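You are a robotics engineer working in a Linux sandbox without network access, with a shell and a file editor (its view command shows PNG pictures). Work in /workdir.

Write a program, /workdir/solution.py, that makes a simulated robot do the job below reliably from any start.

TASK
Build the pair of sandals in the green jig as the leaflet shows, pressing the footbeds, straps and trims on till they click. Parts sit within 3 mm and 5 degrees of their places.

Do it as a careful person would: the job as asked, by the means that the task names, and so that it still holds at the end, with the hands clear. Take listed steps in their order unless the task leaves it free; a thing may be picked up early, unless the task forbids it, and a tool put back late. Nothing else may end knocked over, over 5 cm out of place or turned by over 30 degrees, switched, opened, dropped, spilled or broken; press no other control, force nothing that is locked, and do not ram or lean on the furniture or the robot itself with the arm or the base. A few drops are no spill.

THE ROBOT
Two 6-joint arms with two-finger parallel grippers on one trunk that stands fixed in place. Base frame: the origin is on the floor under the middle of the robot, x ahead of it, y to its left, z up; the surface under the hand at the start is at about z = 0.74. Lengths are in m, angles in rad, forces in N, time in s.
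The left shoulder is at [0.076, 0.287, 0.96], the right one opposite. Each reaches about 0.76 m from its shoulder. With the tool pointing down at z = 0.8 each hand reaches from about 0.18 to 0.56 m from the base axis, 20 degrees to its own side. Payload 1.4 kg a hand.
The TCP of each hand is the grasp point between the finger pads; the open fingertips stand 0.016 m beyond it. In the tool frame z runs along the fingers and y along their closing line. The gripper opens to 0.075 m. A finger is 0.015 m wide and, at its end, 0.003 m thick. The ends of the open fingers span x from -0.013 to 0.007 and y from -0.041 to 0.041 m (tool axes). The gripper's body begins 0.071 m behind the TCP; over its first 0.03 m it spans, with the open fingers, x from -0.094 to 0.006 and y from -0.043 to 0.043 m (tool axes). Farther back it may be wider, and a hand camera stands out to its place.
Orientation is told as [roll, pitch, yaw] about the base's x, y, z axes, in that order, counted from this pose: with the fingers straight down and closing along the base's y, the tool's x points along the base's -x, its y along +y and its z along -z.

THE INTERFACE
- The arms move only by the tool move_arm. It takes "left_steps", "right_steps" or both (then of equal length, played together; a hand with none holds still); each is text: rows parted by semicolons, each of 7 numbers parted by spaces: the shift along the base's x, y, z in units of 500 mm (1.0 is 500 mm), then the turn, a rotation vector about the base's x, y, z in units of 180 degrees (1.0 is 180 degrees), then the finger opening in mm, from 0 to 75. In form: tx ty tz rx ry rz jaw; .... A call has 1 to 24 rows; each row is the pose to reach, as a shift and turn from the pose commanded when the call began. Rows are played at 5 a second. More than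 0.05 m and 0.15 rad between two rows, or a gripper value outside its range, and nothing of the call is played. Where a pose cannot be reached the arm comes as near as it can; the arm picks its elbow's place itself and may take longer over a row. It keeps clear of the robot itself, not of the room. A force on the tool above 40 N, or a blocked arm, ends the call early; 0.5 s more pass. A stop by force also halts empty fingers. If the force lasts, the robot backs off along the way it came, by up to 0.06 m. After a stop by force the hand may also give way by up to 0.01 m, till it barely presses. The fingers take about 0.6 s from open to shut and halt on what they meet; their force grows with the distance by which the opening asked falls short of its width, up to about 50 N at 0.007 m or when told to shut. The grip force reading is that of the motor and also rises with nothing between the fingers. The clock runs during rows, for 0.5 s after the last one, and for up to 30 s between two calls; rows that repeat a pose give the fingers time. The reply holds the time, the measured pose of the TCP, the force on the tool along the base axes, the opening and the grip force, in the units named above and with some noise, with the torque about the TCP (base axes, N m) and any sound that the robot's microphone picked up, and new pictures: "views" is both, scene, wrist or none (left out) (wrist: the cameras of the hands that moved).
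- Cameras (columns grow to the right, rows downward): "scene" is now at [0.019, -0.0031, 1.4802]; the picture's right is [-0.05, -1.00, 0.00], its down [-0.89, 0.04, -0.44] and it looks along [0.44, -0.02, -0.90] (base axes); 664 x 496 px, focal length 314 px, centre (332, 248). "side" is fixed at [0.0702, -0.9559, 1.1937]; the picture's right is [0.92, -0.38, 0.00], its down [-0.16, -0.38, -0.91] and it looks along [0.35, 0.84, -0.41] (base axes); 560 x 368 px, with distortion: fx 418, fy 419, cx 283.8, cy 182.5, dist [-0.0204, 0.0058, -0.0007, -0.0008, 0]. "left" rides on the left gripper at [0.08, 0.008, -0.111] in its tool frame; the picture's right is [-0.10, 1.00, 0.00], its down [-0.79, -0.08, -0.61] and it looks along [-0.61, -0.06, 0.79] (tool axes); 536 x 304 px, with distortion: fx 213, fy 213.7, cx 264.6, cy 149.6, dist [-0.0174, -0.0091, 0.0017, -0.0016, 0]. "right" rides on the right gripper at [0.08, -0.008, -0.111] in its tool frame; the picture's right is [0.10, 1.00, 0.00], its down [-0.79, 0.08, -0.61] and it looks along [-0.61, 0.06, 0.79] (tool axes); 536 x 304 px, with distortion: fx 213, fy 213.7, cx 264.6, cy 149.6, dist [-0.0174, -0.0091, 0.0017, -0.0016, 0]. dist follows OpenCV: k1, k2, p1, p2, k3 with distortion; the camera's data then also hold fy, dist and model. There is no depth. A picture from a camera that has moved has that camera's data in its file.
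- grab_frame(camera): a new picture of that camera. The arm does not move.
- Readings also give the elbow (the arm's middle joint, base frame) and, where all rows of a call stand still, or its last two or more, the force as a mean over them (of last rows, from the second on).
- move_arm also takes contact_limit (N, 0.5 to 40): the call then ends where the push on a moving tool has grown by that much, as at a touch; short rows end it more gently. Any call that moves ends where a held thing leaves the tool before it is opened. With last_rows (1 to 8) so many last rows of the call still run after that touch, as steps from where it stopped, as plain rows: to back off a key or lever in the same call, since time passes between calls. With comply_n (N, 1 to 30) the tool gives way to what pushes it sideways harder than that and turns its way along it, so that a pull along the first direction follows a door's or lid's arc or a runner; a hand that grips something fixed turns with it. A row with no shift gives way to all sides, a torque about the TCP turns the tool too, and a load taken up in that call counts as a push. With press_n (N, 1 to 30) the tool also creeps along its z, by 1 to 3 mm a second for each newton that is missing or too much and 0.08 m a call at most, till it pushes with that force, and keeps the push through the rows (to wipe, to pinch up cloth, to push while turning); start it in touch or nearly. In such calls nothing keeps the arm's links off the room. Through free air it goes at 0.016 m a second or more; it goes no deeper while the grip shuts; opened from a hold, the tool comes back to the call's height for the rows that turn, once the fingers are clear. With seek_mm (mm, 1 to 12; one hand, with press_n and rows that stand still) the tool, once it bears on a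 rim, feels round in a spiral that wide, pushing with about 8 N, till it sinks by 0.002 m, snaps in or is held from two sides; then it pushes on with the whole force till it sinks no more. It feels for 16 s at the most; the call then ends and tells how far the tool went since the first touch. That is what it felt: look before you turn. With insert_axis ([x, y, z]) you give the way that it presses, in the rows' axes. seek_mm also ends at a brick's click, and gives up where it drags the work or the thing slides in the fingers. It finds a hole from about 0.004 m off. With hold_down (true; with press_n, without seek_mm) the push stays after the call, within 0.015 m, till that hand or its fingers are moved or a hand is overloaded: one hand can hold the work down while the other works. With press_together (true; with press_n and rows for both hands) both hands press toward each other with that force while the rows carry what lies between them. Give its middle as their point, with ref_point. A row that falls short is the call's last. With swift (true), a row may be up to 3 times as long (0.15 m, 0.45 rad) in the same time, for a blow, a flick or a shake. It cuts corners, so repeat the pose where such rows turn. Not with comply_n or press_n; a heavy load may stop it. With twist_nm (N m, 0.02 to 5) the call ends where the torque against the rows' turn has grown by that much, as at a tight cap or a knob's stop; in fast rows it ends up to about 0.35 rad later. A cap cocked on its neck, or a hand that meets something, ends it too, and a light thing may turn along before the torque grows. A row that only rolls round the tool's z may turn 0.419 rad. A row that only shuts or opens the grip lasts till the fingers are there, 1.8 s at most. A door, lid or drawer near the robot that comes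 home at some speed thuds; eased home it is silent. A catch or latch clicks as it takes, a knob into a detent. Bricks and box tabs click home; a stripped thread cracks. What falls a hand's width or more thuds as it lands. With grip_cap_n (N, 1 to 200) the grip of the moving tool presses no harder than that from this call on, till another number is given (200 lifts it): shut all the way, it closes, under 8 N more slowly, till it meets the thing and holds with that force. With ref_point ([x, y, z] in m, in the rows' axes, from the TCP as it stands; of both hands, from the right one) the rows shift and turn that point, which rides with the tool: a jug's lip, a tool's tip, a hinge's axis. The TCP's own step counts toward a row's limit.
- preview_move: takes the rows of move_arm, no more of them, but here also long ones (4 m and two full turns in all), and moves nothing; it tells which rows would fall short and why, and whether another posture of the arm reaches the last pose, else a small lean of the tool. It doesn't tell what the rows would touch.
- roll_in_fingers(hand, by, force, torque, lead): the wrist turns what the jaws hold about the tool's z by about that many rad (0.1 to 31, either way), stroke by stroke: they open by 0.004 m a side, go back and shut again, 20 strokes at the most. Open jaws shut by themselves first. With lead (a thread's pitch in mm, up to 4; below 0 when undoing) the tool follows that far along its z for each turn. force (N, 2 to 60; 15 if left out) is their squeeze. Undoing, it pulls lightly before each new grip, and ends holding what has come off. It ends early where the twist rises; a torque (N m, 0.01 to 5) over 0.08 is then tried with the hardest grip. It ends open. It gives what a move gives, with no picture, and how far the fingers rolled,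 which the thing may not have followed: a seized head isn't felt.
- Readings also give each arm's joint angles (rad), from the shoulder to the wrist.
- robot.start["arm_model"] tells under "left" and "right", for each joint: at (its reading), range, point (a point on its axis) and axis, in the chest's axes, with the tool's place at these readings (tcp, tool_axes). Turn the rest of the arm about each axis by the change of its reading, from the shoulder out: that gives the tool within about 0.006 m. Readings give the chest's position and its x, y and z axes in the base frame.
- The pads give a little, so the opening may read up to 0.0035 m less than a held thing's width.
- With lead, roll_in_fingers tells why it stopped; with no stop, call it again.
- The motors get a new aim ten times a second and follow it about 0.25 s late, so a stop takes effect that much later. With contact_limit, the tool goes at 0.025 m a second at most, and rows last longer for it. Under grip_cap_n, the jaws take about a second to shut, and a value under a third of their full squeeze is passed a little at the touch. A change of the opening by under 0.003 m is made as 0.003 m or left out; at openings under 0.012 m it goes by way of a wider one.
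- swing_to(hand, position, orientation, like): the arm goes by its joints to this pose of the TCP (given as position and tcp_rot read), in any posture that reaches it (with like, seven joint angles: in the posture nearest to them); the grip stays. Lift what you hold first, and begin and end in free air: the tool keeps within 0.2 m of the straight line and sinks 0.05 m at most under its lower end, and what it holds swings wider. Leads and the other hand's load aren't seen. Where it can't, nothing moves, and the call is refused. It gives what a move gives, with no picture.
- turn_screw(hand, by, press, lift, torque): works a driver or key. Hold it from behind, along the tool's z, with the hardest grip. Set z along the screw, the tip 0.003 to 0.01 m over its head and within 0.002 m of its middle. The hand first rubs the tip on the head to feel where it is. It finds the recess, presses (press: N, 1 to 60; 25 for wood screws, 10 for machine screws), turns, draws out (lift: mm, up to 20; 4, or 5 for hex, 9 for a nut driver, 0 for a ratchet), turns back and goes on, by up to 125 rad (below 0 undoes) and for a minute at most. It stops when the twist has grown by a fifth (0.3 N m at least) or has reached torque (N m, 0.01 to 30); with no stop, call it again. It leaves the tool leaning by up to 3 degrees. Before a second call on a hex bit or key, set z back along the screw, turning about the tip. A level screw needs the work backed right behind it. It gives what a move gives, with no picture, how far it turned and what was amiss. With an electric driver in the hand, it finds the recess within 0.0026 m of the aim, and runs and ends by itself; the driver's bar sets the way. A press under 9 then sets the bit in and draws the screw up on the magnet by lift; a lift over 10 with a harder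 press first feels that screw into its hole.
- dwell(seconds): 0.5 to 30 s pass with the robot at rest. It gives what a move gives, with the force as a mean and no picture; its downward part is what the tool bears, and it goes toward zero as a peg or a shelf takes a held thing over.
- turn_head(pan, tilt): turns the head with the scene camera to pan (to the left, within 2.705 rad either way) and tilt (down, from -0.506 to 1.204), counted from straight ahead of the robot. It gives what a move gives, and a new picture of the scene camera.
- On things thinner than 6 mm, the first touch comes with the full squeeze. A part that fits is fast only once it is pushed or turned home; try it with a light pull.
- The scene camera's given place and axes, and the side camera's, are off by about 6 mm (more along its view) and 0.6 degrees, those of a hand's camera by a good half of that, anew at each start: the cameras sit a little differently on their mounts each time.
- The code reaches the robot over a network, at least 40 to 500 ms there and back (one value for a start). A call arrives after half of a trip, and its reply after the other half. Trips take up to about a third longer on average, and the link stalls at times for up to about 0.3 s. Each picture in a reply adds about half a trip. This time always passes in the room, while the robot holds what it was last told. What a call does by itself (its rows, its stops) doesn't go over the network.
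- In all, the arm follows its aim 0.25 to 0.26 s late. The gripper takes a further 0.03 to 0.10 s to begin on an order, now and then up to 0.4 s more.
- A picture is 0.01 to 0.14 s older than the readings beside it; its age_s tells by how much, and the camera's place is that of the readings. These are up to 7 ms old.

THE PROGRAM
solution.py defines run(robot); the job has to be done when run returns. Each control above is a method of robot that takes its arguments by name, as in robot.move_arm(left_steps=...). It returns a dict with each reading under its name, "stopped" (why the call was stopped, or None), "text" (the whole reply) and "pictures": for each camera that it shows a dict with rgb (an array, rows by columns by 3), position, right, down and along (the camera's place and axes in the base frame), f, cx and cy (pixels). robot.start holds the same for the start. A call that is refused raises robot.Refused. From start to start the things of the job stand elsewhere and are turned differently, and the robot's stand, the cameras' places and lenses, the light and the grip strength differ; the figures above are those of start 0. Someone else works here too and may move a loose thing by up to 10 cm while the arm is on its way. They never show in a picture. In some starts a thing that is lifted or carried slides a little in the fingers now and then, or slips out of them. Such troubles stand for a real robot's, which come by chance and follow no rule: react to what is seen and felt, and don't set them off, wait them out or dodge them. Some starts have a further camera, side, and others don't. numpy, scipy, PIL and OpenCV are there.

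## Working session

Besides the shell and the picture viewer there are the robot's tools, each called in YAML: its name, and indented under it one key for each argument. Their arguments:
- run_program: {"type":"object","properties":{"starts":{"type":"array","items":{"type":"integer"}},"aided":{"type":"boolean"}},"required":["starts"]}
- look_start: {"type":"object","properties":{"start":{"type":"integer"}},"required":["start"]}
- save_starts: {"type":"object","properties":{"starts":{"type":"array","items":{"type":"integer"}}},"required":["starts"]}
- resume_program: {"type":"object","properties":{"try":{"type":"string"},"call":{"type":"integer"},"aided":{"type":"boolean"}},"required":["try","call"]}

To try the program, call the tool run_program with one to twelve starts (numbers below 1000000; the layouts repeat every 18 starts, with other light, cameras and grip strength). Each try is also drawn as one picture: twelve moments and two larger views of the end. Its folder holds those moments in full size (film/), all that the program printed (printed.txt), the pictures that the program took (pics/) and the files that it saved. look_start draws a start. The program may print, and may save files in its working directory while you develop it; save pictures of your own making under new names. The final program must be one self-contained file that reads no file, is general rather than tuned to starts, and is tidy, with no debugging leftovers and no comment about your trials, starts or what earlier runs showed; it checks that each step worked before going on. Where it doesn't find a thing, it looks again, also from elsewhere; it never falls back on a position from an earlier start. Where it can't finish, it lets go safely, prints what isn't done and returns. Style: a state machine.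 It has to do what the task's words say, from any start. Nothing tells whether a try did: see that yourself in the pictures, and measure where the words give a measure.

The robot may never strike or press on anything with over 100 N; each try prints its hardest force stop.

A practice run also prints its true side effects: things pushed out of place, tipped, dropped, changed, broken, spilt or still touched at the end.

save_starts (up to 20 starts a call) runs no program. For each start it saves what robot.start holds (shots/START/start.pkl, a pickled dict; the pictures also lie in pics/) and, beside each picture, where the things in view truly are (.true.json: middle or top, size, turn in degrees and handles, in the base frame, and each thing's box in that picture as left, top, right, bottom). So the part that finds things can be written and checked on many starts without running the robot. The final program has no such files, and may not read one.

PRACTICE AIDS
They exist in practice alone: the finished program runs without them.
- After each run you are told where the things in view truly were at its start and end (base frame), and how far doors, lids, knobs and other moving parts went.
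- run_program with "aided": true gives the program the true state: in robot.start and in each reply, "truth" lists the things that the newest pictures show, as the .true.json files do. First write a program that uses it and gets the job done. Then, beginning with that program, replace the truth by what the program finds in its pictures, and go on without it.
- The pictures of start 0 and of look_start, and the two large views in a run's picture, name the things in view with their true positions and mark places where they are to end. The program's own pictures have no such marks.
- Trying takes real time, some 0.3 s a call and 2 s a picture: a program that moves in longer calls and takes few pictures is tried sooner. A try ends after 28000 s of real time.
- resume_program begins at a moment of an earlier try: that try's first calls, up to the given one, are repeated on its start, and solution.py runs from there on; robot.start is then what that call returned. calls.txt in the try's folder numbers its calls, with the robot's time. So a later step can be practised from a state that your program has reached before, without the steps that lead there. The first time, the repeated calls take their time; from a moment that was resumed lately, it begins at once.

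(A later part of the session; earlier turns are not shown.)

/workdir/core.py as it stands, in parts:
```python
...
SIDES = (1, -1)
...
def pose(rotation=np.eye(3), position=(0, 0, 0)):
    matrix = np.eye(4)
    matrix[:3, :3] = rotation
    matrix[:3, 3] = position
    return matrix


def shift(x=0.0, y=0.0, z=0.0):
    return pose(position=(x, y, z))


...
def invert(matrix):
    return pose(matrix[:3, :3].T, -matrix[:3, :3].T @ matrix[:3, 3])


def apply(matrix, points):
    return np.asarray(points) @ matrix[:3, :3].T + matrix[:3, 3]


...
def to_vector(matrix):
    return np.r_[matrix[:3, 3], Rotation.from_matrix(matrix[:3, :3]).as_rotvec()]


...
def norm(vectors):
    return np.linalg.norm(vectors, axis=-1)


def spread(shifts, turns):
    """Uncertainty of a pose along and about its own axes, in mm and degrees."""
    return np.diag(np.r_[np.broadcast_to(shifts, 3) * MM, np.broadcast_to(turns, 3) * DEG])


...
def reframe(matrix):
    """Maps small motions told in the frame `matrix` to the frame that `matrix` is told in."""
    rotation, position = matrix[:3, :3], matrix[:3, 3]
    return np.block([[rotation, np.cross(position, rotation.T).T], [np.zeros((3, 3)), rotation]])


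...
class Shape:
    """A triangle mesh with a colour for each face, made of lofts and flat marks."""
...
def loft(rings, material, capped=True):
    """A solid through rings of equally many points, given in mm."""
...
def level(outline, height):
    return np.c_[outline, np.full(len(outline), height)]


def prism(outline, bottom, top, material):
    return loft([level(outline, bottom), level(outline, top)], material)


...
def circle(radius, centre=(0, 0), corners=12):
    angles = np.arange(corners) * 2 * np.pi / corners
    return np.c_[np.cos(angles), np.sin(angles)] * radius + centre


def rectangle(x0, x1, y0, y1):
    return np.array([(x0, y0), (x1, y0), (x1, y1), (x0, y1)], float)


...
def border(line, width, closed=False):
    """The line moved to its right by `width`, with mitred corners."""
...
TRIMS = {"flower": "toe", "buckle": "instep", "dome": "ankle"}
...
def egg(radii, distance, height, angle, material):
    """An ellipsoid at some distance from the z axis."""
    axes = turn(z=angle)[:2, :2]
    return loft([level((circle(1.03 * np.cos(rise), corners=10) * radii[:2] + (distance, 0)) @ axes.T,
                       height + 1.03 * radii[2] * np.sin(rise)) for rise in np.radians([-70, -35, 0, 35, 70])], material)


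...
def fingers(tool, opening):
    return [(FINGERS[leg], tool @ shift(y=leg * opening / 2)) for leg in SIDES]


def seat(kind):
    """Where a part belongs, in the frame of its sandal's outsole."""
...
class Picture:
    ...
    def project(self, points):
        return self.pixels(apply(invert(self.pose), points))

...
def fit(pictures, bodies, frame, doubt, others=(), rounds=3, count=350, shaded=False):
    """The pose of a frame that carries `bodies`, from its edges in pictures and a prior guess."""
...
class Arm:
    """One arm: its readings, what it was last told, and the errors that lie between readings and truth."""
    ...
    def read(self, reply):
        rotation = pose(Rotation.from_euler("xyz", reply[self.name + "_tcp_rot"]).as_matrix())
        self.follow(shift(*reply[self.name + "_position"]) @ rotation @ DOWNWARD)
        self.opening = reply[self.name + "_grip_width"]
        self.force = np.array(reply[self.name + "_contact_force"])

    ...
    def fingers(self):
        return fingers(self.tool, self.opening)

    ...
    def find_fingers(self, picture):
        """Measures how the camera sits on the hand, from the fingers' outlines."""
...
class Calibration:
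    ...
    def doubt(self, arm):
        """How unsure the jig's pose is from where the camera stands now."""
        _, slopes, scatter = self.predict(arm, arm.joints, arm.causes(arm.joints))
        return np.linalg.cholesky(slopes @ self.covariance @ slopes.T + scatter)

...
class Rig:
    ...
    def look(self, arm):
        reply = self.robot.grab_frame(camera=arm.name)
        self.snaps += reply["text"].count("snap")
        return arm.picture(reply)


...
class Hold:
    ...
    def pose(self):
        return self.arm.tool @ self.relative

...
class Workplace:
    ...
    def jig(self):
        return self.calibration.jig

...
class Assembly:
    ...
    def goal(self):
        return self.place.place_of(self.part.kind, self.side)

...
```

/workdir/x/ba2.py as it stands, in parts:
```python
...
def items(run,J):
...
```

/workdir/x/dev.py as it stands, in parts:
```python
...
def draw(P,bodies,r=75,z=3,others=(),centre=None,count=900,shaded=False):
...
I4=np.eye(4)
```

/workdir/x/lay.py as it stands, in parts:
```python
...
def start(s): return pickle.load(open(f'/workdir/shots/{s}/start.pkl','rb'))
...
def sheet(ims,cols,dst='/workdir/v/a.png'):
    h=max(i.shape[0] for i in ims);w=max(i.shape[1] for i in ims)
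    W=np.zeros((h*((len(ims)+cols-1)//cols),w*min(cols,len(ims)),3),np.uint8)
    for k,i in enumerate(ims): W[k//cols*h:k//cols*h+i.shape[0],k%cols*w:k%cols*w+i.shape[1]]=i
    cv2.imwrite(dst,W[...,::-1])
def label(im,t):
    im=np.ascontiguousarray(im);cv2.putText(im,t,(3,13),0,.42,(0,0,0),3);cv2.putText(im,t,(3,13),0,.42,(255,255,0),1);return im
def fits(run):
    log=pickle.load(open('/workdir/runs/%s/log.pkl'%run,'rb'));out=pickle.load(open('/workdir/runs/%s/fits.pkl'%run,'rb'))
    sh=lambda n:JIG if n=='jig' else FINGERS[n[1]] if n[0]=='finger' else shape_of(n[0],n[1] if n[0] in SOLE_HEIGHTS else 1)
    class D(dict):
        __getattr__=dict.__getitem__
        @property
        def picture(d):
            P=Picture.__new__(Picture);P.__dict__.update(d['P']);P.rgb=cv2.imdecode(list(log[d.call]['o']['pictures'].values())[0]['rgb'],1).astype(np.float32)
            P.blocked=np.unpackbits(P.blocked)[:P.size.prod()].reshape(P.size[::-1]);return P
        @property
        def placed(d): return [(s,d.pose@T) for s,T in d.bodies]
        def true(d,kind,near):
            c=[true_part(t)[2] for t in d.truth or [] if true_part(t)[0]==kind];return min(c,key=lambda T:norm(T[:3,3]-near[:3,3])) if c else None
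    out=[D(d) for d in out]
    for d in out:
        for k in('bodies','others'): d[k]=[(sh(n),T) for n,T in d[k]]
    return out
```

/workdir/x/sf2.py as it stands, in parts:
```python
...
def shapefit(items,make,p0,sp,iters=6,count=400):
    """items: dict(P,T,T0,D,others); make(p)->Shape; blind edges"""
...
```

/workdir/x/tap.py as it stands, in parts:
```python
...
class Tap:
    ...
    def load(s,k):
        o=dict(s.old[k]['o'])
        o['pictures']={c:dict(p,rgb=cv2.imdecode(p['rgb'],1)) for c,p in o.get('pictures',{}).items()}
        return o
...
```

View /workdir/v/a.png

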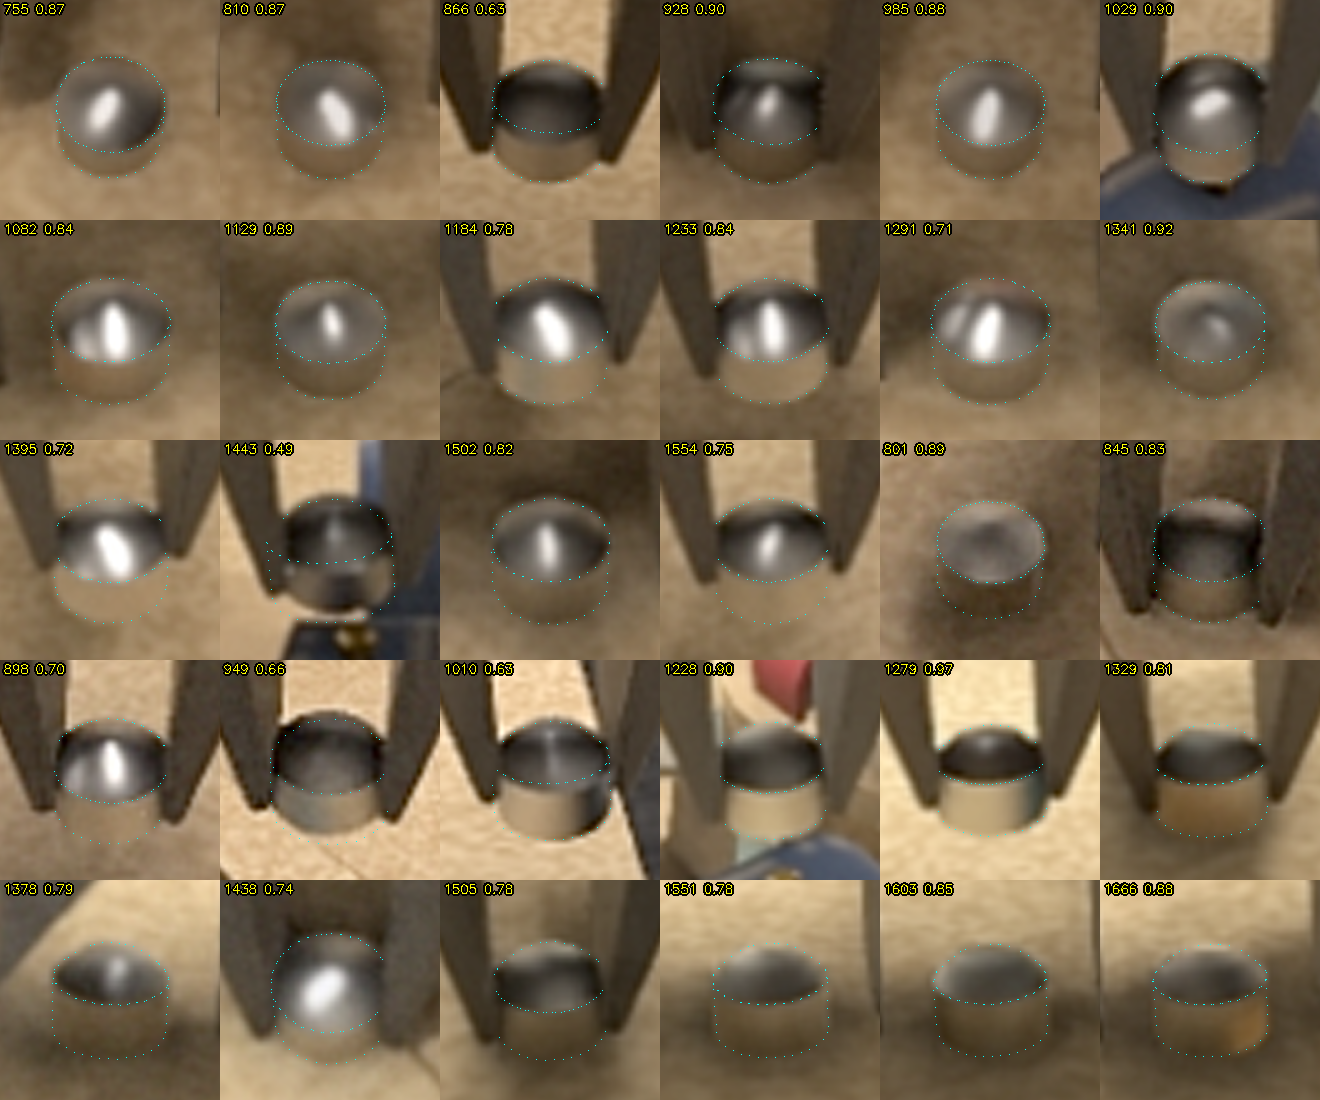

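```bash
cd /workdir && awk '/choose flower/{p=1} /choose dome/{p=0} p' runs/030_start11/trace.txt | cut -c1-110 | awk '/choose|!!|measure|verify|feel_bench|fit find |fit find_ly|bear_down (6|11|16|22|28|34)/' | awk '!/fit find / || $6<0.66' | head -120
```

```text
 642 1263s choose flower side -1 arm -1 at [345.8 -55.2 745. ] tilt 37 rss 371 cpu 0
 648 1272s     fit find_lying 0.66 214 [ 0.6 -0.5 -0.  -0.   0.1  4.6]
 651 1277s     feel_bench 0.3
 652 1277s     fit find_lying 0.63 214 [-2.2 -1.  -0.  -0.   0.   7.7]
 657 1284s     fit find_lying 0.63 208 [ 0.2 -0.3 -0.  -0.1 -0.  10.7]
 662 1292s     measure [-0.4 -1.2 20.2  0.4 -6.  -2.6] aim [0. 0.]
 664 1294s     measure [-0.9 -0.3 11.5 -0.4  3.  -3.5] aim [0. 0.]
 669 1301s     measure [ 1.5  0.8  5.8 -0.5 -9.4 -0. ] aim [0. 0.]
 672 1305s     measure [-1.1  0.1  9.1 -1.1 -0.1  1.5] aim [-0.8 -0.5]
 677 1312s     measure [-0.2 -0.   5.6  3.4 -9.7 -3. ] aim [-0.8 -0.5]
 680 1316s     measure [-3.1 -1.3 11.5 -3.4  5.  -1.1] aim [-1.8 -1.2]
 686 1324s     measure [-2.6 -1.6  1.9  0.7 -0.6 -0.6] aim [-1.8 -1.2]
 687 1326s     bear_down 6 snaps 0 [0.  0.1 1.4 0.8 0.3 0.8] f [0.2 0.6 5.9]
 688 1328s     bear_down 11 snaps 1 [ 0.5  0.3  0.5  3.4 -2.8  0.5] f [-1.1 -1.9  7.8]
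 692 1334s verify [-0.2 -0.1  0.4  5.2 -1.1 -4.1] cpu 0
 692 1334s choose flower side 1 arm 1 at [398.5  68.4 745. ] tilt 44 rss 371 cpu 0
 698 1349s     fit find_lying 0.77 201 [-2.5  2.1 -0.   0.   0.  10.4]
 701 1353s     feel_bench 0.9
 702 1353s     fit find_lying 0.74 190 [ 0.7 -2.1  0.   0.   0.   7.5]
 707 1361s     fit find_lying 0.69 191 [-0.3  0.2 -0.  -0.   0.   2.6]
 712 1369s     measure [ 1.   0.5 20.1  1.4 -0.3  0.2] aim [0. 0.]
 714 1371s     measure [ 0.6  0.5 11.4  1.1 -2.5  1. ] aim [0. 0.]
 718 1376s     measure [ 1.  -1.8  5.8 -5.9 -9.1 -1.4] aim [0. 0.]
 721 1381s     measure [-0.5 -1.2 12.5 -1.4  0.3 -0.9] aim [-0.2  0.2]
 727 1389s     measure [  2.1   0.2   5.8  -8.1 -13.6   1.1] aim [-0.2  0.2]
 730 1394s     measure [ 1.1  1.5 14.  -1.7 -3.3  3.9] aim [-0.5  0.2]
 736 1401s     measure [ 0.3 -1.   5.5 -1.4 -7.3  1.5] aim [-0.5  0.2]
 739 1406s     measure [-0.8  1.6 11.8 -2.7  3.   4.3] aim [-1.   0.8]
 743 1411s     measure [  1.1   0.5   5.7  -5.3 -13.    4.2] aim [-1.   0.8]
 746 1416s     measure [-2.9  0.6  9.8  5.   2.9 -4.7] aim [-1.2  0.8]
 750 1421s     measure [-1.  -0.8  5.6 -5.  -6.   0.5] aim [-1.2  0.8]
 753 1426s     measure [-1.3  1.6 11.1 -0.2  1.2  1. ] aim [-1.5  1.2]
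 757 1431s     measure [-3.5  1.1  1.9  0.6  5.9  2.6] aim [-1.5  1.2]
 758 1433s     bear_down 6 snaps 0 [-1.4 -0.2  1.2  4.7  7.   2.3] f [-1.5  0.5  6.5]
 759 1436s     bear_down 11 snaps 1 [-1.3 -0.4  0.4  1.3  6.7  2.4] f [-3.5  0.7  6.4]
 763 1441s verify [0.  0.3 0.1 4.9 2.5 1.4] cpu 0
 783 1499s choose buckle side 1 arm 1 at [337.3  -5.1 744.3] tilt 37 rss 371 cpu 0
 789 1514s     fit find_lying 0.69 290 [  2.4  -0.1  -0.   -0.1   0.1 -13.2]
 792 1518s     feel_bench 0.5
 793 1518s     fit find_lying 0.71 295 [-0.3  0.8  0.  -0.   0.1 -1.7]
 798 1526s     fit find_lying 0.71 298 [ 0.1  0.1 -0.  -0.1  0.1 -0.5]
 803 1535s     measure [-1.4 -0.4 19.2  1.6  1.8  0.2] aim [0. 0.]
 805 1537s     measure [ 0.5  0.3 11.9  0.6  3.3 -2.3] aim [0. 0.]
 809 1542s     measure [-2.4  1.9  6.   4.6  6.2 -0.7] aim [0. 0.]
 812 1547s     measure [-0.2  0.9 10.4 -3.9 -3.1  1.2] aim [0. 0.]
 817 1554s     measure [-1.5  1.2  5.4 13.7  8.9 -0.3] aim [0. 0.]
 820 1558s     measure [-0.1 -0.3 12.1 -2.4  0.1 -2. ] aim [0.5 0. ]
 824 1564s     measure [-0.8  1.3  5.7  3.1  7.5  6.3] aim [0.5 0. ]
 827 1568s     measure [ 2.3  0.9 11.8  5.5 -0.6 -1.5] aim [ 0.8 -0.2]
 832 1574s     measure [-1.2  0.5  5.   4.9 12.  -0. ] aim [ 0.8 -0.2]
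 835 1579s     measure [ 0.4  0.5 12.5 -2.9  4.4  2.8] aim [ 1.  -0.2]
 840 1587s     measure [-0.7  1.   5.7 11.9  6.  -1.9] aim [ 1.  -0.2]
 843 1591s     measure [ 0.9 -0.8 10.4  4.4  3.7  2. ] aim [ 1.2 -0.2]
 848 1598s     measure [ 0.3  1.8  5.8  3.2  3.2 -1.5] aim [ 1.2 -0.2]
 851 1603s     measure [ 1.1 -0.6 10.6 -1.3  2.3  2.6] aim [ 1.2 -0.2]
 852 1605s !! align the buckle does not go into its place in this grasp
 859 1616s choose buckle side 1 arm -1 at [431.6 193.9 744.2] tilt 44 rss 371 cpu 0
 865 1632s     fit find_lying 0.66 292 [-1.7 -0.9  0.   0.  -0.  -6.3]
 868 1637s     feel_bench -1.6
 869 1637s     fit find_lying 0.65 278 [ 6.8  0.3 -0.   0.1  0.  12.5]
 874 1644s     fit find_lying 0.68 259 [ 0.7  0.5 -0.   0.1  0.1  0.2]
 879 1652s     measure [ 0.7 -1.2 22.  -4.7  6.   0.9] aim [0. 0.]
 882 1655s     measure [ 0.4 -0.2 11.8 -1.3 -2.3 -0.9] aim [0. 0.]
 887 1662s     measure [-0.3  0.   6.1 -3.9  1.1  0.8] aim [0. 0.]
 891 1668s     measure [ 1.7  1.7 10.6 -1.  -1.7 -7.8] aim [1.8 0. ]
 896 1674s     measure [ 0.4 -1.1  5.9 -0.3  4.5 -0.9] aim [1.8 0. ]
 899 1679s     measure [ 3.   0.  10.7  2.3 -1.3  0.4] aim [2.  0.2]
 905 1687s     measure [ 1.5 -0.9  6.  -5.1  2.5  3.7] aim [2.  0.2]
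 909 1692s     measure [-3.4 -1.1 13.3 -2.8  4.7 -3.6] aim [-2.3 -0.2]
 913 1698s     measure [-2.7 -0.9  5.9 -2.2  1.   0.3] aim [-2.3 -0.2]
 917 1703s     measure [ 3.   1.1 11.8 -0.9  2.2 -0.3] aim [2.3 0.5]
 922 1710s     measure [ 1.1 -0.4  5.8 -4.9  9.1 -3.8] aim [2.3 0.5]
 925 1714s     measure [ 2.5 -0.3 11.  -2.   0.3  1.6] aim [3.  0.2]
 929 1720s     measure [ 3.8  0.   5.8  3.1  2.6 -0.1] aim [3.  0.2]
 934 1727s     measure [-1.7 -0.6 13.1 -1.7  1.8 -0.4] aim [-1.8  0.2]
 935 1729s !! align the buckle does not go into its place in this grasp
 942 1741s choose buckle side -1 arm -1 at [352.7  28.3 744.2] tilt 29 rss 371 cpu 0
 946 1745s     fit find_lying 0.71 331 [ 0.4 -0.  -0.   0.1 -0.1 12.6]
 949 1750s     feel_bench -0.2
 950 1750s     fit find_lying 0.71 317 [  0.2  -0.   -0.   -0.   -0.2 -11.7]
 955 1757s     fit find_lying 0.68 305 [-0.5  0.5 -0.   0.  -0.2 -1.3]
 960 1765s     measure [-0.2  0.5 19.5 -4.1 -1.8 -4.1] aim [0. 0.]
 962 1767s     measure [ 0.6  0.7 12.2  4.4  2.3 -2.7] aim [0. 0.]
 966 1773s     measure [ 2.3 -0.1  2.   5.8 -9.3  2. ] aim [0. 0.]
 967 1775s     bear_down 6 snaps 0 [-1.7  0.6  1.1 -1.4  3.7  2.2] f [-3.3 -1.2  5.7]
 968 1777s     bear_down 11 snaps 0 [-1.5  0.2  1.  -1.1  3.7  2.8] f [-2.7 -1.1  5.5]
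 969 1780s     bear_down 16 snaps 0 [-1.3  0.4  1.4 -2.4  3.7  3.5] f [0.9 0.9 4.9]
 970 1784s     bear_down 22 snaps 0 [-0.9 -0.1  1.  -3.2 -0.7  2.3] f [-2.7 -1.5  6.7]
 971 1788s     bear_down 28 snaps 1 [-1.4  0.3  0.2  0.1  0.5  2.4] f [-0.9  0.4  6.3]
 975 1794s verify [ 0.2  0.3 -0.5 10.4 24.7  8.5] cpu 0
```

```bash
cd /workdir && awk '/choose flower/{p=1} /choose dome/{p=0} p' runs/030_start3/trace.txt | cut -c1-110 | awk '/choose|!!|measure|verify|feel_bench|fit find |bear_down (22|28|34)/' | awk '!/fit find / || $6<0.66' | head -70; grep -h -B9 -A6 "passed its limit" runs/030_start3/trace.txt runs/030_start12/trace.txt | grep -v "fit " | cut -c1-150
```

```text
 501  899s choose flower side -1 arm -1 at [ 329.  -359.7  745. ] tilt 20 rss 277 cpu 0
 508  910s     feel_bench -2.6
 519  925s     measure [-1.4  0.7 18.3  2.3 -2.   1.3] aim [0. 0.]
 521  926s     measure [-1.3  0.7 10.8  2.8 -2.4  1.8] aim [0. 0.]
 527  933s     measure [ 1.2 -0.2  6.6  4.4 -4.  -6.1] aim [0. 0.]
 530  937s     measure [-0.1 -1.6  8.7 -0.9  4.  -1.6] aim [-0.8 -0.5]
 536  944s     measure [-0.6 -1.6  6.7  1.7 -9.9 -0.4] aim [-0.8 -0.5]
 539  947s     measure [-1.5 -0.3  9.  -1.1  2.8 -1.1] aim [-0.5  0.2]
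 543  952s     measure [-2.1 -0.7  3.3 -2.3  0.1 -2.4] aim [-0.5  0.2]
 549  960s verify [-0.3  0.3  0.5  4.3 -0.1 -0. ] cpu 0
 549  960s choose flower side 1 arm 1 at [356.3 356.1 745. ] tilt 20 rss 277 cpu 0
 558  978s     feel_bench -1.2
 569  992s     measure [ 1.   0.1 21.2 -7.  -4.2  1.4] aim [0. 0.]
 571  994s     measure [-0.5  0.5 13.2 -3.5 -3.9  2.7] aim [0. 0.]
 575  998s     measure [-0.5 -0.6  5.4 -1.1 -2.   3.6] aim [0. 0.]
 580 1004s     measure [-0.9  0.4 11.6 -3.5 -1.4 -1.4] aim [0.2 1.2]
 590 1016s verify [-0.2 -0.   0.2 -1.1  4.   4.2] cpu 0
 590 1016s choose buckle side 1 arm 1 at [255.5 256.9 744.2] tilt 10 rss 277 cpu 0
 598 1028s     feel_bench -0.7
 610 1045s     measure [ 0.5  0.6 19.  -0.1  5.1  1.1] aim [0. 0.]
 612 1047s     measure [ 0.2  0.5 11.5  1.1 -0.3 -5.1] aim [0. 0.]
 616 1052s     measure [-1.9  1.   4.7  1.5  2.9  1.7] aim [0. 0.]
 619 1056s     measure [ 1.5  0.1 11.2 -1.2 -3.4 -2. ] aim [ 0.  -0.2]
 625 1062s     measure [ 1.1 -0.5  1.5 -2.8 -6.6  4.2] aim [ 0.  -0.2]
 629 1070s     bear_down 22 snaps 1 [-1.2  0.4  0.1  5.3  9.6  1.7] f [-4.3  2.   4.3]
 633 1074s verify [ 0.3  0.8  0.7 21.5 -8.3 18.8] cpu 0
 633 1074s choose buckle side -1 arm -1 at [273.5 148.  744.3] tilt 20 rss 277 cpu 0
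 643 1096s     feel_bench -2.2
 655 1112s     measure [ 0.1 -2.4 15.  -1.4 -1.7 -7.9] aim [0. 0.]
 657 1113s     measure [-0.1 -1.6  9.7 -3.6  8.7 -4.3] aim [0. 0.]
 662 1119s     measure [-0.2  1.   6.8  0.8 -5.6 -0.4] aim [0. 0.]
 667 1125s     measure [ 0.6  1.3 10.3  3.5 -0.8  0.9] aim [1.2 0. ]
 673 1132s     measure [0.7 0.7 6.9 5.4 1.9 2.9] aim [1.2 0. ]
 677 1136s     measure [-1.4 -2.8  8.6 -3.4  4.5 -2.9] aim [-1.5 -0.2]
 681 1141s     measure [-2.5  0.1  3.6  1.3 -3.9  1.7] aim [-1.5 -0.2]
 684 1145s     measure [-2.8  0.3  8.9 -0.2  1.2  6.1] aim [-0.5 -0.5]
 688 1150s     measure [ 0.3  0.4  7.   2.7 -2.3 -1. ] aim [-0.5 -0.5]
 691 1153s     measure [ 1.6  0.6 11.4  3.6 -3.6 -1.5] aim [2.3 0. ]
 697 1160s     measure [ 3.1 -0.   7.   3.  -1.9 -0.2] aim [2.3 0. ]
 702 1165s     measure [ 0.3 -1.5 11.3 -1.6  0.3  0.7] aim [-1.  -0.8]
 708 1172s     measure [-0.6 -0.9  6.8  0.4 -6.7 -6.9] aim [-1.  -0.8]
 711 1176s     measure [-0.2 -0.1 12.4  2.1 -1.2  1.5] aim [ 1.5 -0.5]
 712 1178s !! align the buckle does not go into its place in this grasp
 719 1189s choose buckle side -1 arm -1 at [ 481.  -360.3  744.2] tilt 20 rss 277 cpu 0
 726 1198s     feel_bench -2.4
 737 1212s     measure [-0.1 -0.2 19.  -4.2 -0.2  6.7] aim [0. 0.]
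 739 1214s     measure [-0.6 -2.3  9.2  0.2  4.1  1. ] aim [0. 0.]
 743 1218s     measure [ 1.1 -1.5  3.1  2.7  0.3 -0.5] aim [0. 0.]
 747 1227s     bear_down 22 snaps 1 [ 1.3 -0.2  2.7  1.7 -1.6 -2.5] f [1.3 0.9 5.3]
 751 1232s verify [ 0.2  0.2 -0.4 12.2 13.   3.8] cpu 0
 393  722s release  cpu 0
 394  722s verify [ 0.2  0.2  0.3  4.1 -5.7 10. ] cpu 0
 394  722s search missing  cpu 0
 394  722s choose ankle side 1 arm 1 at [267.8 518.1 751. ] tilt 15 rss 274 cpu 1
 396  728s approach  cpu 0
 401  734s     nudge [-0.3  0.2 -1.2  0.8 -3.7 -1.2]
 402  735s !! take the left arm was stopped: stopped in row 2 (left hand): the force on the tool passed its limit at 40 N (the readings are from after
 402  735s take  cpu 0
 404  738s recover  cpu 0
 404  738s search missing  cpu 0
 404  738s choose ankle side 1 arm 1 at [267.4 518.4 751.1] tilt 0 rss 277 cpu 1
 407  746s approach  cpu 0
--
 548  880s release  cpu 0
 549  880s verify [ 0.7  0.3 -0.4 -1.2 10.2 -3.3] cpu 1
 549  880s search missing  cpu 0
 549  880s choose ankle side 1 arm 1 at [225.9 439.  751. ] tilt 15 rss 381 cpu 1
 551  887s approach  cpu 0
 555  891s     nudge [ 0.3  0.5 -0.4 -4.2 -4.6  2.4]
 556  893s !! take the left arm was stopped: stopped in row 3 (left hand): the force on the tool passed its limit at 40 N (the readings are from after
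 556  893s take  cpu 0
 558  895s recover  cpu 0
 558  895s search missing  cpu 0
 558  895s choose ankle side 1 arm 1 at [228.7 441.6 751.1] tilt 42 rss 381 cpu 1
 560  899s approach  cpu 0
```

```bash
cd /workdir/x && export OMP_NUM_THREADS=1 OPENBLAS_NUM_THREADS=1; cat > m1.py <<'E'
# finger fits over many pictures of a run, relative to the survey's estimate
from lay import *
import sys
for run in sys.argv[1:]:
    log=pickle.load(open('/workdir/runs/%s/log.pkl'%run,'rb'))
    def rep(k):
        o=dict(log[k]['o']);o['pictures']={c:dict(p,rgb=cv2.imdecode(p['rgb'],1)) for c,p in o['pictures'].items()};return o
    for side in SIDES:
        arm=Arm(side,rep(0));first=None;out=[]
        for k,l in enumerate(log):
            if arm.name+'_grip_width' in l['o'] and l['n']!='grab_frame': arm.read(l['o'])
            if l['n']=='grab_frame' and l['a']['camera']==arm.name and arm.opening>.07:
                P=arm.picture(rep(k))
                if first is None:
                    g=arm.mount;arm.find_fingers(P);first=arm.mount;print(run,arm.name,'support %.2f'%arm.fingertips.support,'given->fit',to_vector(invert(g)@first)*1000,'sd',np.sqrt(np.diag(reframe(invert(first))@arm.fingertips.doubt@arm.fingertips.doubt.T@reframe(invert(first)).T))*1000);continue
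                r=[]
                for sh in(False,True):
                    f=fit([P],fingers(I4,arm.opening),P.pose@invert(first),reframe(first)@spread((2.2,2.2,4.5),.2),shaded=sh);r+=[f.support*10,*(invert(P.pose)@f.pose@shift(z=.012))[:3,3]*1000-(invert(first)@shift(z=.012))[:3,3]*1000]
                out.append(r)
                if len(out)>24: break
        out=np.array(out);print('   n',len(out),'median',np.median(out,0),'sd',out.std(0))
E
python3 m1.py 030_start3 030_start7 030_start11 030_start12
```

```text
030_start3 left support 0.96 given->fit [ 3.9 -5.8  1.6  2.   4.4  4.9] sd [0.5 0.3 0.3 2.8 3.  2. ]
   n 23 median [ 8.7 -0.1  0.  -0.   8.7 -0.  -0.   0.1] sd [1.9 0.  0.1 0.2 0.5 0.  0.1 0.3]
030_start3 right support 0.80 given->fit [ 0.8  3.5 -1.7 -2.4  2.   4. ] sd [0.5 0.3 0.4 2.7 3.1 1.9]
   n 25 median [ 8.5 -0.1  0.  -0.1  8.6 -0.1 -0.1  0. ] sd [1.5 0.1 0.1 0.2 0.5 0.  0.1 0.3]
030_start7 left support 0.89 given->fit [ 3.1  2.1  1.9 -3.4  0.9 -0.9] sd [0.5 0.3 0.3 2.8 3.  1.8]
   n 15 median [ 8.1  0.  -0.1 -0.1  8.9  0.  -0.1 -0. ] sd [1.2 0.  0.1 0.1 0.5 0.  0.  0.1]
030_start7 right support 0.92 given->fit [ 1.9 -0.1  1.1  0.3  2.5  2.6] sd [0.5 0.3 0.3 2.8 3.  1.9]
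   n 25 median [ 8.6 -0.  -0.   0.   8.7  0.  -0.   0.1] sd [1.5 0.  0.1 0.2 0.4 0.  0.1 0.2]
030_start11 left support 0.91 given->fit [-0.3  0.3 -3.1  0.6 -0.1 -0.7] sd [0.5 0.3 0.3 2.7 3.  1.9]
   n 25 median [ 8.7  0.  -0.   0.   8.6  0.  -0.1  0.1] sd [1.5 0.1 0.1 0.4 0.5 0.  0.1 0.2]
030_start11 right support 0.82 given->fit [-2.   1.   1.9 -0.6  1.2  5.3] sd [0.5 0.3 0.4 2.7 3.1 2.1]
   n 25 median [ 8.4 -0.1  0.1 -0.4  8.4 -0.1  0.1 -0.4] sd [1.6 0.1 0.1 0.4 0.4 0.1 0.2 0.3]
030_start12 left support 0.91 given->fit [-0.4  1.1  4.7  0.8  0.4  1.5] sd [0.5 0.3 0.3 2.6 3.  1.9]
   n 23 median [ 8.4 -0.  -0.1  0.1  8.1 -0.  -0.1  0.3] sd [1.5 0.  0.1 0.2 0.6 0.  0.1 0.2]
030_start12 right support 0.86 given->fit [ 4.7  5.   1.3 -1.3  1.5 -1.7] sd [0.5 0.3 0.3 2.6 3.1 1.8]
   n 25 median [ 8.8  0.  -0.   0.1  8.7  0.  -0.1  0.1] sd [0.8 0.  0.  0.1 0.6 0.  0.  0.1]
```

```bash
cd /workdir/x && export OMP_NUM_THREADS=1 OPENBLAS_NUM_THREADS=1; cat lg.py; python3 lg.py 030_start3 503 516; awk '$1>=501 && $1<=520' ../runs/030_start3/trace.txt | cut -c1-130
```

```text
import pickle,sys,numpy as np
np.set_printoptions(precision=1,suppress=True,linewidth=200)
L=pickle.load(open('/workdir/runs/%s/log.pkl'%sys.argv[1],'rb'))
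for k in range(int(sys.argv[2]),min(int(sys.argv[3])+1,len(L))):
    e=L[k];o=e['o'];a=e['a']
    h='left' if 'left_steps' in a or a.get('hand')=='left' or a.get('camera')=='left' else 'right'
    rows=a.get(h+'_steps','')
    x={k:v for k,v in a.items() if not k.endswith('_steps')}
    if h+'_position' in o:
        print(k,'%.1f'%o['clock'],e['n'],h,rows.count(';')+1 if rows else '',x if e['n']!='swing_to' else '',np.array(o[h+'_position'])*1000,'w %.1f g %.0f'%(o[h+'_grip_width']*1000,o[h+'_finger_force']),'f',np.array(o[h+'_contact_force']),o.get('stopped') or '',[l for l in o['text'].split('\n') if 'heard' in l] or '')
    else: print(k,e['n'],x)
503 grab_frame {'camera': 'right'}
504 906.3 move_arm right 3 {} [ 308.5 -365.9  768. ] w 42.9 g 0 f [ 2.1 -1.7 -0.8]  
505 grab_frame {'camera': 'right'}
506 907.8 move_arm right 1 {} [ 309.5 -364.5  760. ] w 42.9 g 0 f [-0.6 -0.5  1.8]  
507 909.1 move_arm right 3 {} [ 308.9 -364.9  755.9] w 42.9 g 0 f [-2.  -0.1 10.6]  
508 910.1 move_arm right 1 {} [ 308.3 -365.5  756. ] w 42.9 g 0 f [-0.2  0.1  3. ]  
509 grab_frame {'camera': 'right'}
510 911.5 move_arm right 1 {} [ 307.  -368.5  761.2] w 42.9 g 0 f [ 1.5 -0.1 -1.2]  
511 912.9 move_arm right 3 {} [ 307.8 -367.9  757.3] w 42.9 g 0 f [ 1.3 -1.7 -1.5]  
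512 915.4 move_arm right 3 {'grip_cap_n': 10} [ 307.  -368.   756.1] w 26.1 g 7 f [ 0.2 -0.3  0.9]  
513 916.8 move_arm right 3 {'grip_cap_n': 200} [ 307.  -368.1  756.1] w 25.4 g 53 f [-0.8  0.2 -0.6]  
514 grab_frame {'camera': 'right'}
515 919.1 move_arm right 6 {} [ 307.2 -370.2  804.4] w 25.4 g 53 f [ 0.   0.5 -1. ]  
516 grab_frame {'camera': 'right'}
 501  899s     fit locate 0.82 952 [-0.2  0.3  0.4  0.5 -0.3  0.4]
 501  899s     fit find_in_place 0.71 521 [ 0.1 -0.2 -0.  -4.7 -1.8  1.7]
 501  899s verify [ 0.4  0.1 -0.5  0.2  2.  -0.9] cpu 0
 501  899s search missing  cpu 0
 501  899s choose flower side -1 arm -1 at [ 329.  -359.7  745. ] tilt 20 rss 277 cpu 0
 503  904s approach  cpu 0
 505  906s     fit find_lying 0.83 217 [-0.1  0.3  0.  -0.   0.   8.1]
 508  910s     bear_down 3 snaps 1 [-0.6 -0.   1.2  3.2  4.6  4.1] f [-0.2  0.1  3. ]
 508  910s     feel_bench -2.6
 509  910s     fit find_lying 0.73 227 [-2.7 -1.5 -0.   0.  -0.   5.2]
 511  913s     nudge [-0.1 -0.2 -0.1  0.3 -2.   1.7]
 514  917s     fit find_lying 0.73 220 [ 0.6 -0.1 -0.  -0.   0.1  3.5]
 514  917s take_trim  cpu 0
 515  919s lift  cpu 0
 516  919s     fit find 0.81 222 [ 0.1 -0.1  0.  -0.3  0.9 -0.4]
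 516  919s inspect fit w=25.4 cpu 0
 519  925s     fit locate 0.76 629 [-0.4 -1.2 -0.  -1.6  1.6  0.3]
 519  925s     fit find_sandal 0.78 376 [ 0.1  0.2  0.  -0.  -0.  -1.4]
 519  925s     fit find 0.81 217 [ 0.1 -0.2  0.  -0.4  0.7 -0.2]
 519  925s     measure [-1.4  0.7 18.3  2.3 -2.   1.3] aim [0. 0.]
 519  925s bring  cpu 0
```

```bash
cd /workdir/x && export OMP_NUM_THREADS=1 OPENBLAS_NUM_THREADS=1; cat > m2.py <<'E'
# per trim hold: error of the estimate near the post against truth
from lay import *
import sys
for run in sys.argv[1:]:
    F=fits(run);groups={};g=None
    loc={d.call for d in F if d.who=='locate'}
    for d in F:
        if d.kind in TRIMS and d.who=='find_lying': g=d.call
        if d.kind in TRIMS and d.who=='find' and d.call in loc and d.truth and d.pose[2,2]>.999: groups.setdefault(g,{}).setdefault(d.call,d)
    for g,ds in groups.items():
        E=[];S=[]
        for d in ds.values():
            T=d.true(d.kind,d.pose);goal=d.jig@d.outsoles[d.side]@seat(d.kind);st=d.true(TRIMS[d.kind],goal)
            if T is None or st is None or norm(T[:3,3]-d.pose[:3,3])>.02 or norm(st[:2,3]-goal[:2,3])>.02: continue
            e=(d.pose[:3,3]-goal[:3,3])-(T[:3,3]-np.r_[st[:2,3],goal[2,3]]);s=d.P['pose'][:3,3]-d.pose[:3,3];s/=norm(s)
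            u=np.cross(s,(0,0,1));u/=norm(u);E.append(np.r_[e,e@s,e@u,e@np.cross(u,s)]*1000);S.append(np.degrees(np.arccos(s[2])))
        if E: print(run[-2:],g,d.kind,d.arm,'n',len(E),'view %.0f'%np.mean(S),'xyz|along,side,up',np.mean(E,0),'sd',np.std(E,0)[3:])
E
python3 m2.py 030_start3 030_start7 030_start11 030_start12
```

```text
t3 514 flower -1 n 7 view 51 xyz|along,side,up [-2.3 -0.9  2.1  3.2  0.5  0.2] sd [0.2 0.4 0.2]
t3 564 flower 1 n 4 view 54 xyz|along,side,up [-1.2  0.6  1.1  1.7 -0.2  0.1] sd [0.5 0.  0.4]
t3 604 buckle 1 n 5 view 44 xyz|along,side,up [-0.3 -0.4  0.3 -0.1 -0.2  0.5] sd [0.3 0.6 0.3]
t3 650 buckle -1 n 14 view 51 xyz|along,side,up [-3.1  0.1  2.1  3.7  0.3 -0.3] sd [0.2 0.3 0.6]
t3 732 buckle -1 n 3 view 50 xyz|along,side,up [ 0.8 -2.3  1.4  2.7 -0.7 -0.5] sd [0.2 0.3 0.1]
t3 1059 dome 1 n 2 view 44 xyz|along,side,up [ 1.  -0.4 -0.2 -0.9 -0.3  0.6] sd [0.2 0.3 0.7]
t3 1108 dome 1 n 2 view 40 xyz|along,side,up [ 0.1 -2.1 -1.6 -0.1 -0.9 -2.6] sd [0.  0.3 2. ]
t3 1203 dome 1 n 2 view 48 xyz|along,side,up [ 0.3 -0.7  0.3  0.3 -0.8  0.2] sd [0.1 0.1 0.5]
t3 1296 dome 1 n 2 view 49 xyz|along,side,up [ 0.8 -0.6 -0.7 -1.2  0.2  0.1] sd [0.7 0.1 0. ]
t3 1435 dome 1 n 2 view 53 xyz|along,side,up [-0.4  3.6  1.7  4.   0.2 -0. ] sd [5.1 0.2 0.3]
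t3 1552 dome 1 n 2 view 51 xyz|along,side,up [ 2.9  1.9  1.2  3.5  0.4 -0.7] sd [4.4 0.3 0.2]
t7 634 flower -1 n 3 view 52 xyz|along,side,up [-0.4  0.2 -0.3  0.1  0.4 -0.4] sd [0.4 0.2 0.3]
t7 670 flower 1 n 3 view 67 xyz|along,side,up [-0.3  0.1  0.5  0.5 -0.1  0.3] sd [0.1 0.4 0.3]
t7 703 buckle -1 n 5 view 60 xyz|along,side,up [-0.4 -0.4 -0.2  0.2 -0.4 -0.3] sd [0.3 0.3 0.2]
t7 745 buckle -1 n 3 view 52 xyz|along,side,up [ 0.7 -0.7 -0.6 -0.9 -0.7 -0. ] sd [0.2 0.4 0.4]
t7 1029 dome -1 n 3 view 33 xyz|along,side,up [ 0.4 -1.4 -1.2 -1.8 -0.   0.5] sd [0.3 0.3 0.2]
11 657 flower -1 n 7 view 68 xyz|along,side,up [-2.1 -1.2  1.1  2.7  0.1  0.1] sd [0.4 0.2 0.5]
11 707 flower 1 n 13 view 75 xyz|along,side,up [-3.3  1.3  1.2  3.6 -0.8  0.3] sd [0.3 0.4 0.3]
11 798 buckle 1 n 14 view 69 xyz|along,side,up [-3.5 -0.8  1.   3.6 -1.1 -0.3] sd [0.3 0.3 0.4]
11 874 buckle -1 n 14 view 74 xyz|along,side,up [-5.1 -1.6  1.3  5.3 -1.4 -0.2] sd [0.4 0.3 0.2]
11 955 buckle -1 n 3 view 60 xyz|along,side,up [-1.2  0.7  0.6  1.3  0.7 -0.1] sd [0.2 0.4 0.3]
11 997 buckle 1 n 14 view 68 xyz|along,side,up [-3.7 -0.5  0.5  3.5 -0.8 -0.9] sd [0.2 0.3 0.6]
11 1083 buckle -1 n 14 view 75 xyz|along,side,up [-4.6 -0.7  0.9  4.7 -0.5 -0.4] sd [0.3 0.4 0.2]
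11 1165 buckle 1 n 9 view 68 xyz|along,side,up [-3.3 -0.6  0.7  3.2 -0.9 -0.6] sd [0.4 0.3 0.2]
11 1223 dome 1 n 2 view 52 xyz|along,side,up [ 1.2 -0.2  0.7 -0.4  0.5  1.2] sd [0.2 0.2 0.1]
11 1277 dome 1 n 2 view 65 xyz|along,side,up [ 2.6  1.4 -1.1 -3.1  0.8  0. ] sd [1.9 0.1 0.1]
11 1350 dome 1 n 2 view 66 xyz|along,side,up [ 0.3 -1.8 -1.2 -2.2 -0.2 -0.5] sd [1.5 0.3 0.3]
12 630 flower -1 n 7 view 21 xyz|along,side,up [-0.6  0.6  0.5  0.7  0.3 -0.5] sd [0.3 0.5 0.3]
12 677 buckle -1 n 3 view 41 xyz|along,side,up [ 1.2 -1.5  0.3  1.3 -1.2 -1. ] sd [0.  0.2 0.5]
12 712 dome 1 n 3 view 31 xyz|along,side,up [-0.3 -0.1  1.3  1.3  0.2  0.5] sd [0.3 0.2 0.2]
```

```bash
cd /workdir/x && export OMP_NUM_THREADS=1 OPENBLAS_NUM_THREADS=1
cat > m3.py <<'E'
from sf2 import *
RUNS=['030_start3','030_start7','030_start11','030_start12']
def holds(kind):
    out=[]
    for run in RUNS:
        F=fits(run);groups={};g=None;loc={d.call for d in F if d.who=='locate'}
        for d in F:
            if d.kind in TRIMS and d.who=='find_lying': g=d.call
            if d.kind==kind and d.who=='find' and d.truth and d.pose[2,2]>.999: groups.setdefault(g,{}).setdefault(d.call,d)
        for g,ds in groups.items():
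            E=[]
            for d in ds.values():
                if d.call not in loc: continue
                T=d.true(d.kind,d.pose);goal=d.jig@d.outsoles[d.side]@seat(d.kind);st=d.true(TRIMS[d.kind],goal)
                if T is None or st is None or norm(T[:3,3]-d.pose[:3,3])>.02 or norm(st[:2,3]-goal[:2,3])>.02: continue
                e=(d.pose[:3,3]-goal[:3,3])-(T[:3,3]-np.r_[st[:2,3],goal[2,3]]);s=d.P['pose'][:3,3]-d.pose[:3,3];E.append(e@s/norm(s))
            if len(E)>2:
                H=[]
                for d in ds.values():
                    s=d.P['pose'][:3,3]-d.pose[:3,3];s/=norm(s);T=shift(*-s*np.mean(E))@d.pose;s=T[:3,:3].T@s
                    D=spread(1.5,(.3,.3,1));D[:3]-=.85*np.outer(s,s)@D[:3]
                    H.append(dict(P=d.picture,T=T,T0=T,D=D,others=d.others,d=d,run=run,s=s))
                out.append(H)
    return out
def test(H,S):
    for h in H:
        r=[]
        for I in h:
            D=spread(4,(.3,.3,1));f=fit([I['P']],[(S,I4)],I['T']@shift(*I['s']*.002),D,I['others'],shaded=True,rounds=4);r.append((to_vector(invert(I['T0'])@f.pose)[:3]@I['s']*1000,f.support*10,np.sqrt(I['s']@(f.doubt@f.doubt.T)[:3,:3]@I['s'])*1000))
        r=np.array(r);print(h[0]['run'][-2:],h[0]['d'].call,'view %.0f'%np.degrees(np.arccos(h[0]['s'][2])),'mean',r.mean(0),'sd %.1f'%r[:,0].std(),r[:6,0])
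def show(items,S,r=32,z=4):
    ims=[]
    for I in items[::max(1,len(items)//20)][:20]:
        P=copy.copy(I['P']);P.rgb=255*(P.rgb/255)**.7;ims.append(label(draw(P,[(S,I['T'])],r,z,I['others'],centre=P.project(apply(I['T'],(0,0,.006))),shaded=True,count=200),'%s %.2f'%(I['d'].call,I['sup'])))
    sheet(ims,5)
def flower(p):
    return Shape([*[egg(p[:3],p[3],p[4],a,'petal') for a in np.radians(range(30,360,60))],prism(circle(p[5]),0,p[6],'brass'),egg((p[7],p[7],p[8]),0,p[9],0,'brass')])
def buckle(p):
    corners=np.array([(1,1),(-1,1),(-1,-1),(1,-1)])*(p[0]-p[2],p[1]-p[2])
    path=np.vstack([circle(p[2],c)[(3*k+np.arange(4))%12] for k,c in enumerate(corners)])
    rings=[level(border(path,p[3]*np.sin(a),True),p[5]-p[4]*np.cos(a)) for a in np.linspace(0,2*np.pi,9)]
    return Shape([loft(rings,'brass',False),prism(circle(p[6]),0,p[7],'brass'),prism(rectangle(-p[8],p[8],-p[9],p[9]),p[10],p[11],'brass')],'brass')
if __name__=='__main__':
    import sys;kind=sys.argv[1];H=holds(kind);items=[I for h in H for I in h[:7]];print(len(items))
    make,p0={'flower':(flower,[5.5,4.7,3.55,8.5,5.5,7,5.5,3.9,2.2,7.8]),'buckle':(buckle,[12.5,14.2,4.4,2,2,6.3,6.9,5.1,12.5,2.9,5.1,8.5])}[kind]
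    p=shapefit(items,make,p0,[1]*len(p0),8);S=make(p);show(items,S);test(H,S)
E
python3 m3.py buckle > /tmp/b.txt 2>&1; cp ../v/a.png ../v/b.png; python3 m3.py flower; cat /tmp/b.txt
```

```text
41
0 rms 0.447 sup 0.80 [5.47, 4.75, 3.47, 8.45, 5.47, 7.06, 5.5, 4.06, 2.0, 7.7]
1 rms 0.397 sup 0.81 [5.49, 4.76, 3.44, 8.42, 5.5, 7.01, 5.5, 4.09, 1.88, 7.72]
2 rms 0.354 sup 0.81 [5.54, 4.77, 3.43, 8.38, 5.47, 7.09, 5.5, 4.11, 1.78, 7.68]
3 rms 0.307 sup 0.81 [5.54, 4.8, 3.42, 8.38, 5.48, 7.09, 5.5, 4.15, 1.61, 7.68]
4 rms 0.242 sup 0.82 [5.56, 4.81, 3.42, 8.36, 5.49, 7.08, 5.5, 4.18, 1.46, 7.71]
5 rms 0.239 sup 0.82 [5.6, 4.81, 3.42, 8.33, 5.49, 7.08, 5.5, 4.19, 1.36, 7.71]
6 rms 0.236 sup 0.82 [5.6, 4.81, 3.43, 8.33, 5.48, 7.1, 5.5, 4.2, 1.3, 7.7]
7 rms 0.236 sup 0.81 [5.6, 4.8, 3.43, 8.33, 5.48, 7.11, 5.5, 4.21, 1.24, 7.7]
  sd [0.04, 0.03, 0.03, 0.03, 0.08, 0.11, 1.0, 0.03, 0.1, 0.09]
t3 516 view 51 mean [0.3 8.6 1.6] sd 0.3 [-0.1  0.1  0.2  0.4  0.6  0.8]
t3 566 view 54 mean [0.5 8.3 1.6] sd 0.8 [-0.5 -0.3  0.8  1.3  1.3]
t7 636 view 52 mean [1.2 9.  1.4] sd 0.4 [0.6 0.9 1.5 1.6]
t7 672 view 67 mean [1.  8.2 1.7] sd 0.9 [2.4 0.5 0.2 0.9]
11 659 view 68 mean [-0.6  7.2  2.1] sd 1.0 [ 0.9 -0.  -1.3 -0.8 -1.4 -1.6]
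11 709 view 75 mean [-0.7  7.6  2.1] sd 0.9 [ 1.8 -0.8 -1.1 -1.5 -1.  -1.3]
12 632 view 21 mean [1.4 8.7 1.4] sd 0.7 [-0.4  1.8  1.8  1.6  1.7  1.7]
70
0 rms 0.574 sup 0.70 [12.44, 14.18, 4.54, 1.98, 2.18, 6.09, 6.93, 5.01, 12.54, 2.86, 5.27, 8.46]
1 rms 0.497 sup 0.73 [12.38, 14.17, 4.71, 1.97, 2.3, 5.97, 6.94, 4.99, 12.5, 2.84, 5.45, 8.45]
2 rms 0.427 sup 0.75 [12.34, 14.17, 4.88, 1.97, 2.36, 5.93, 6.94, 5.01, 12.43, 2.83, 5.62, 8.46]
3 rms 0.357 sup 0.76 [12.31, 14.18, 5.0, 1.97, 2.4, 5.92, 6.92, 5.05, 12.37, 2.83, 5.75, 8.48]
4 rms 0.287 sup 0.74 [12.27, 14.21, 5.0, 1.94, 2.44, 5.91, 6.9, 5.05, 12.3, 2.83, 5.76, 8.46]
5 rms 0.282 sup 0.75 [12.22, 14.24, 4.99, 1.91, 2.47, 5.91, 6.89, 5.05, 12.24, 2.84, 5.79, 8.46]
6 rms 0.279 sup 0.75 [12.17, 14.27, 5.0, 1.89, 2.5, 5.92, 6.89, 5.05, 12.19, 2.85, 5.81, 8.46]
7 rms 0.277 sup 0.76 [12.12, 14.29, 5.01, 1.88, 2.53, 5.92, 6.89, 5.05, 12.15, 2.85, 5.81, 8.46]
  sd [0.02, 0.02, 0.08, 0.02, 0.01, 0.04, 0.03, 0.06, 0.05, 0.02, 0.08, 0.04]
t3 606 view 44 mean [0.3 7.2 1. ] sd 0.7 [-0.6  0.8  0.5 -0.8  0.3  1.3]
t3 652 view 51 mean [-0.3  7.5  1.1] sd 1.2 [ 0.3 -0.8 -0.   0.1  0.1  0.2]
t3 734 view 50 mean [1.3 7.4 1.1] sd 0.3 [0.9 1.7 1.4 1.3]
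t7 705 view 60 mean [1.  7.6 1.2] sd 0.4 [1.5 0.6 1.2 0.6 1.3 0.7]
t7 747 view 52 mean [0.6 7.7 1. ] sd 0.6 [ 1.6 -0.2  0.5  0.6]
11 800 view 68 mean [0.8 8.  1.5] sd 0.6 [ 1.9  2.1  1.2 -0.1  1.1  0.6]
11 876 view 73 mean [0.8 7.3 1.8] sd 0.4 [0.7 0.4 1.3 0.4 0.2 0.8]
11 957 view 60 mean [-0.7  7.6  1.3] sd 0.5 [-1.  -1.  -0.9  0.1]
11 999 view 68 mean [1.6 7.9 1.6] sd 0.8 [1.2 2.1 2.9 1.3 1.6 1. ]
11 1085 view 75 mean [0.9 7.2 1.7] sd 0.7 [-0.2  0.1  1.3  1.9  1.1  1.3]
11 1167 view 68 mean [0.2 7.8 1.5] sd 0.7 [ 1.4  1.7 -0.1 -0.2 -0.3  0. ]
12 679 view 40 mean [0.2 7.7 0.9] sd 0.5 [-0.4  0.3  0.   0.9]
```

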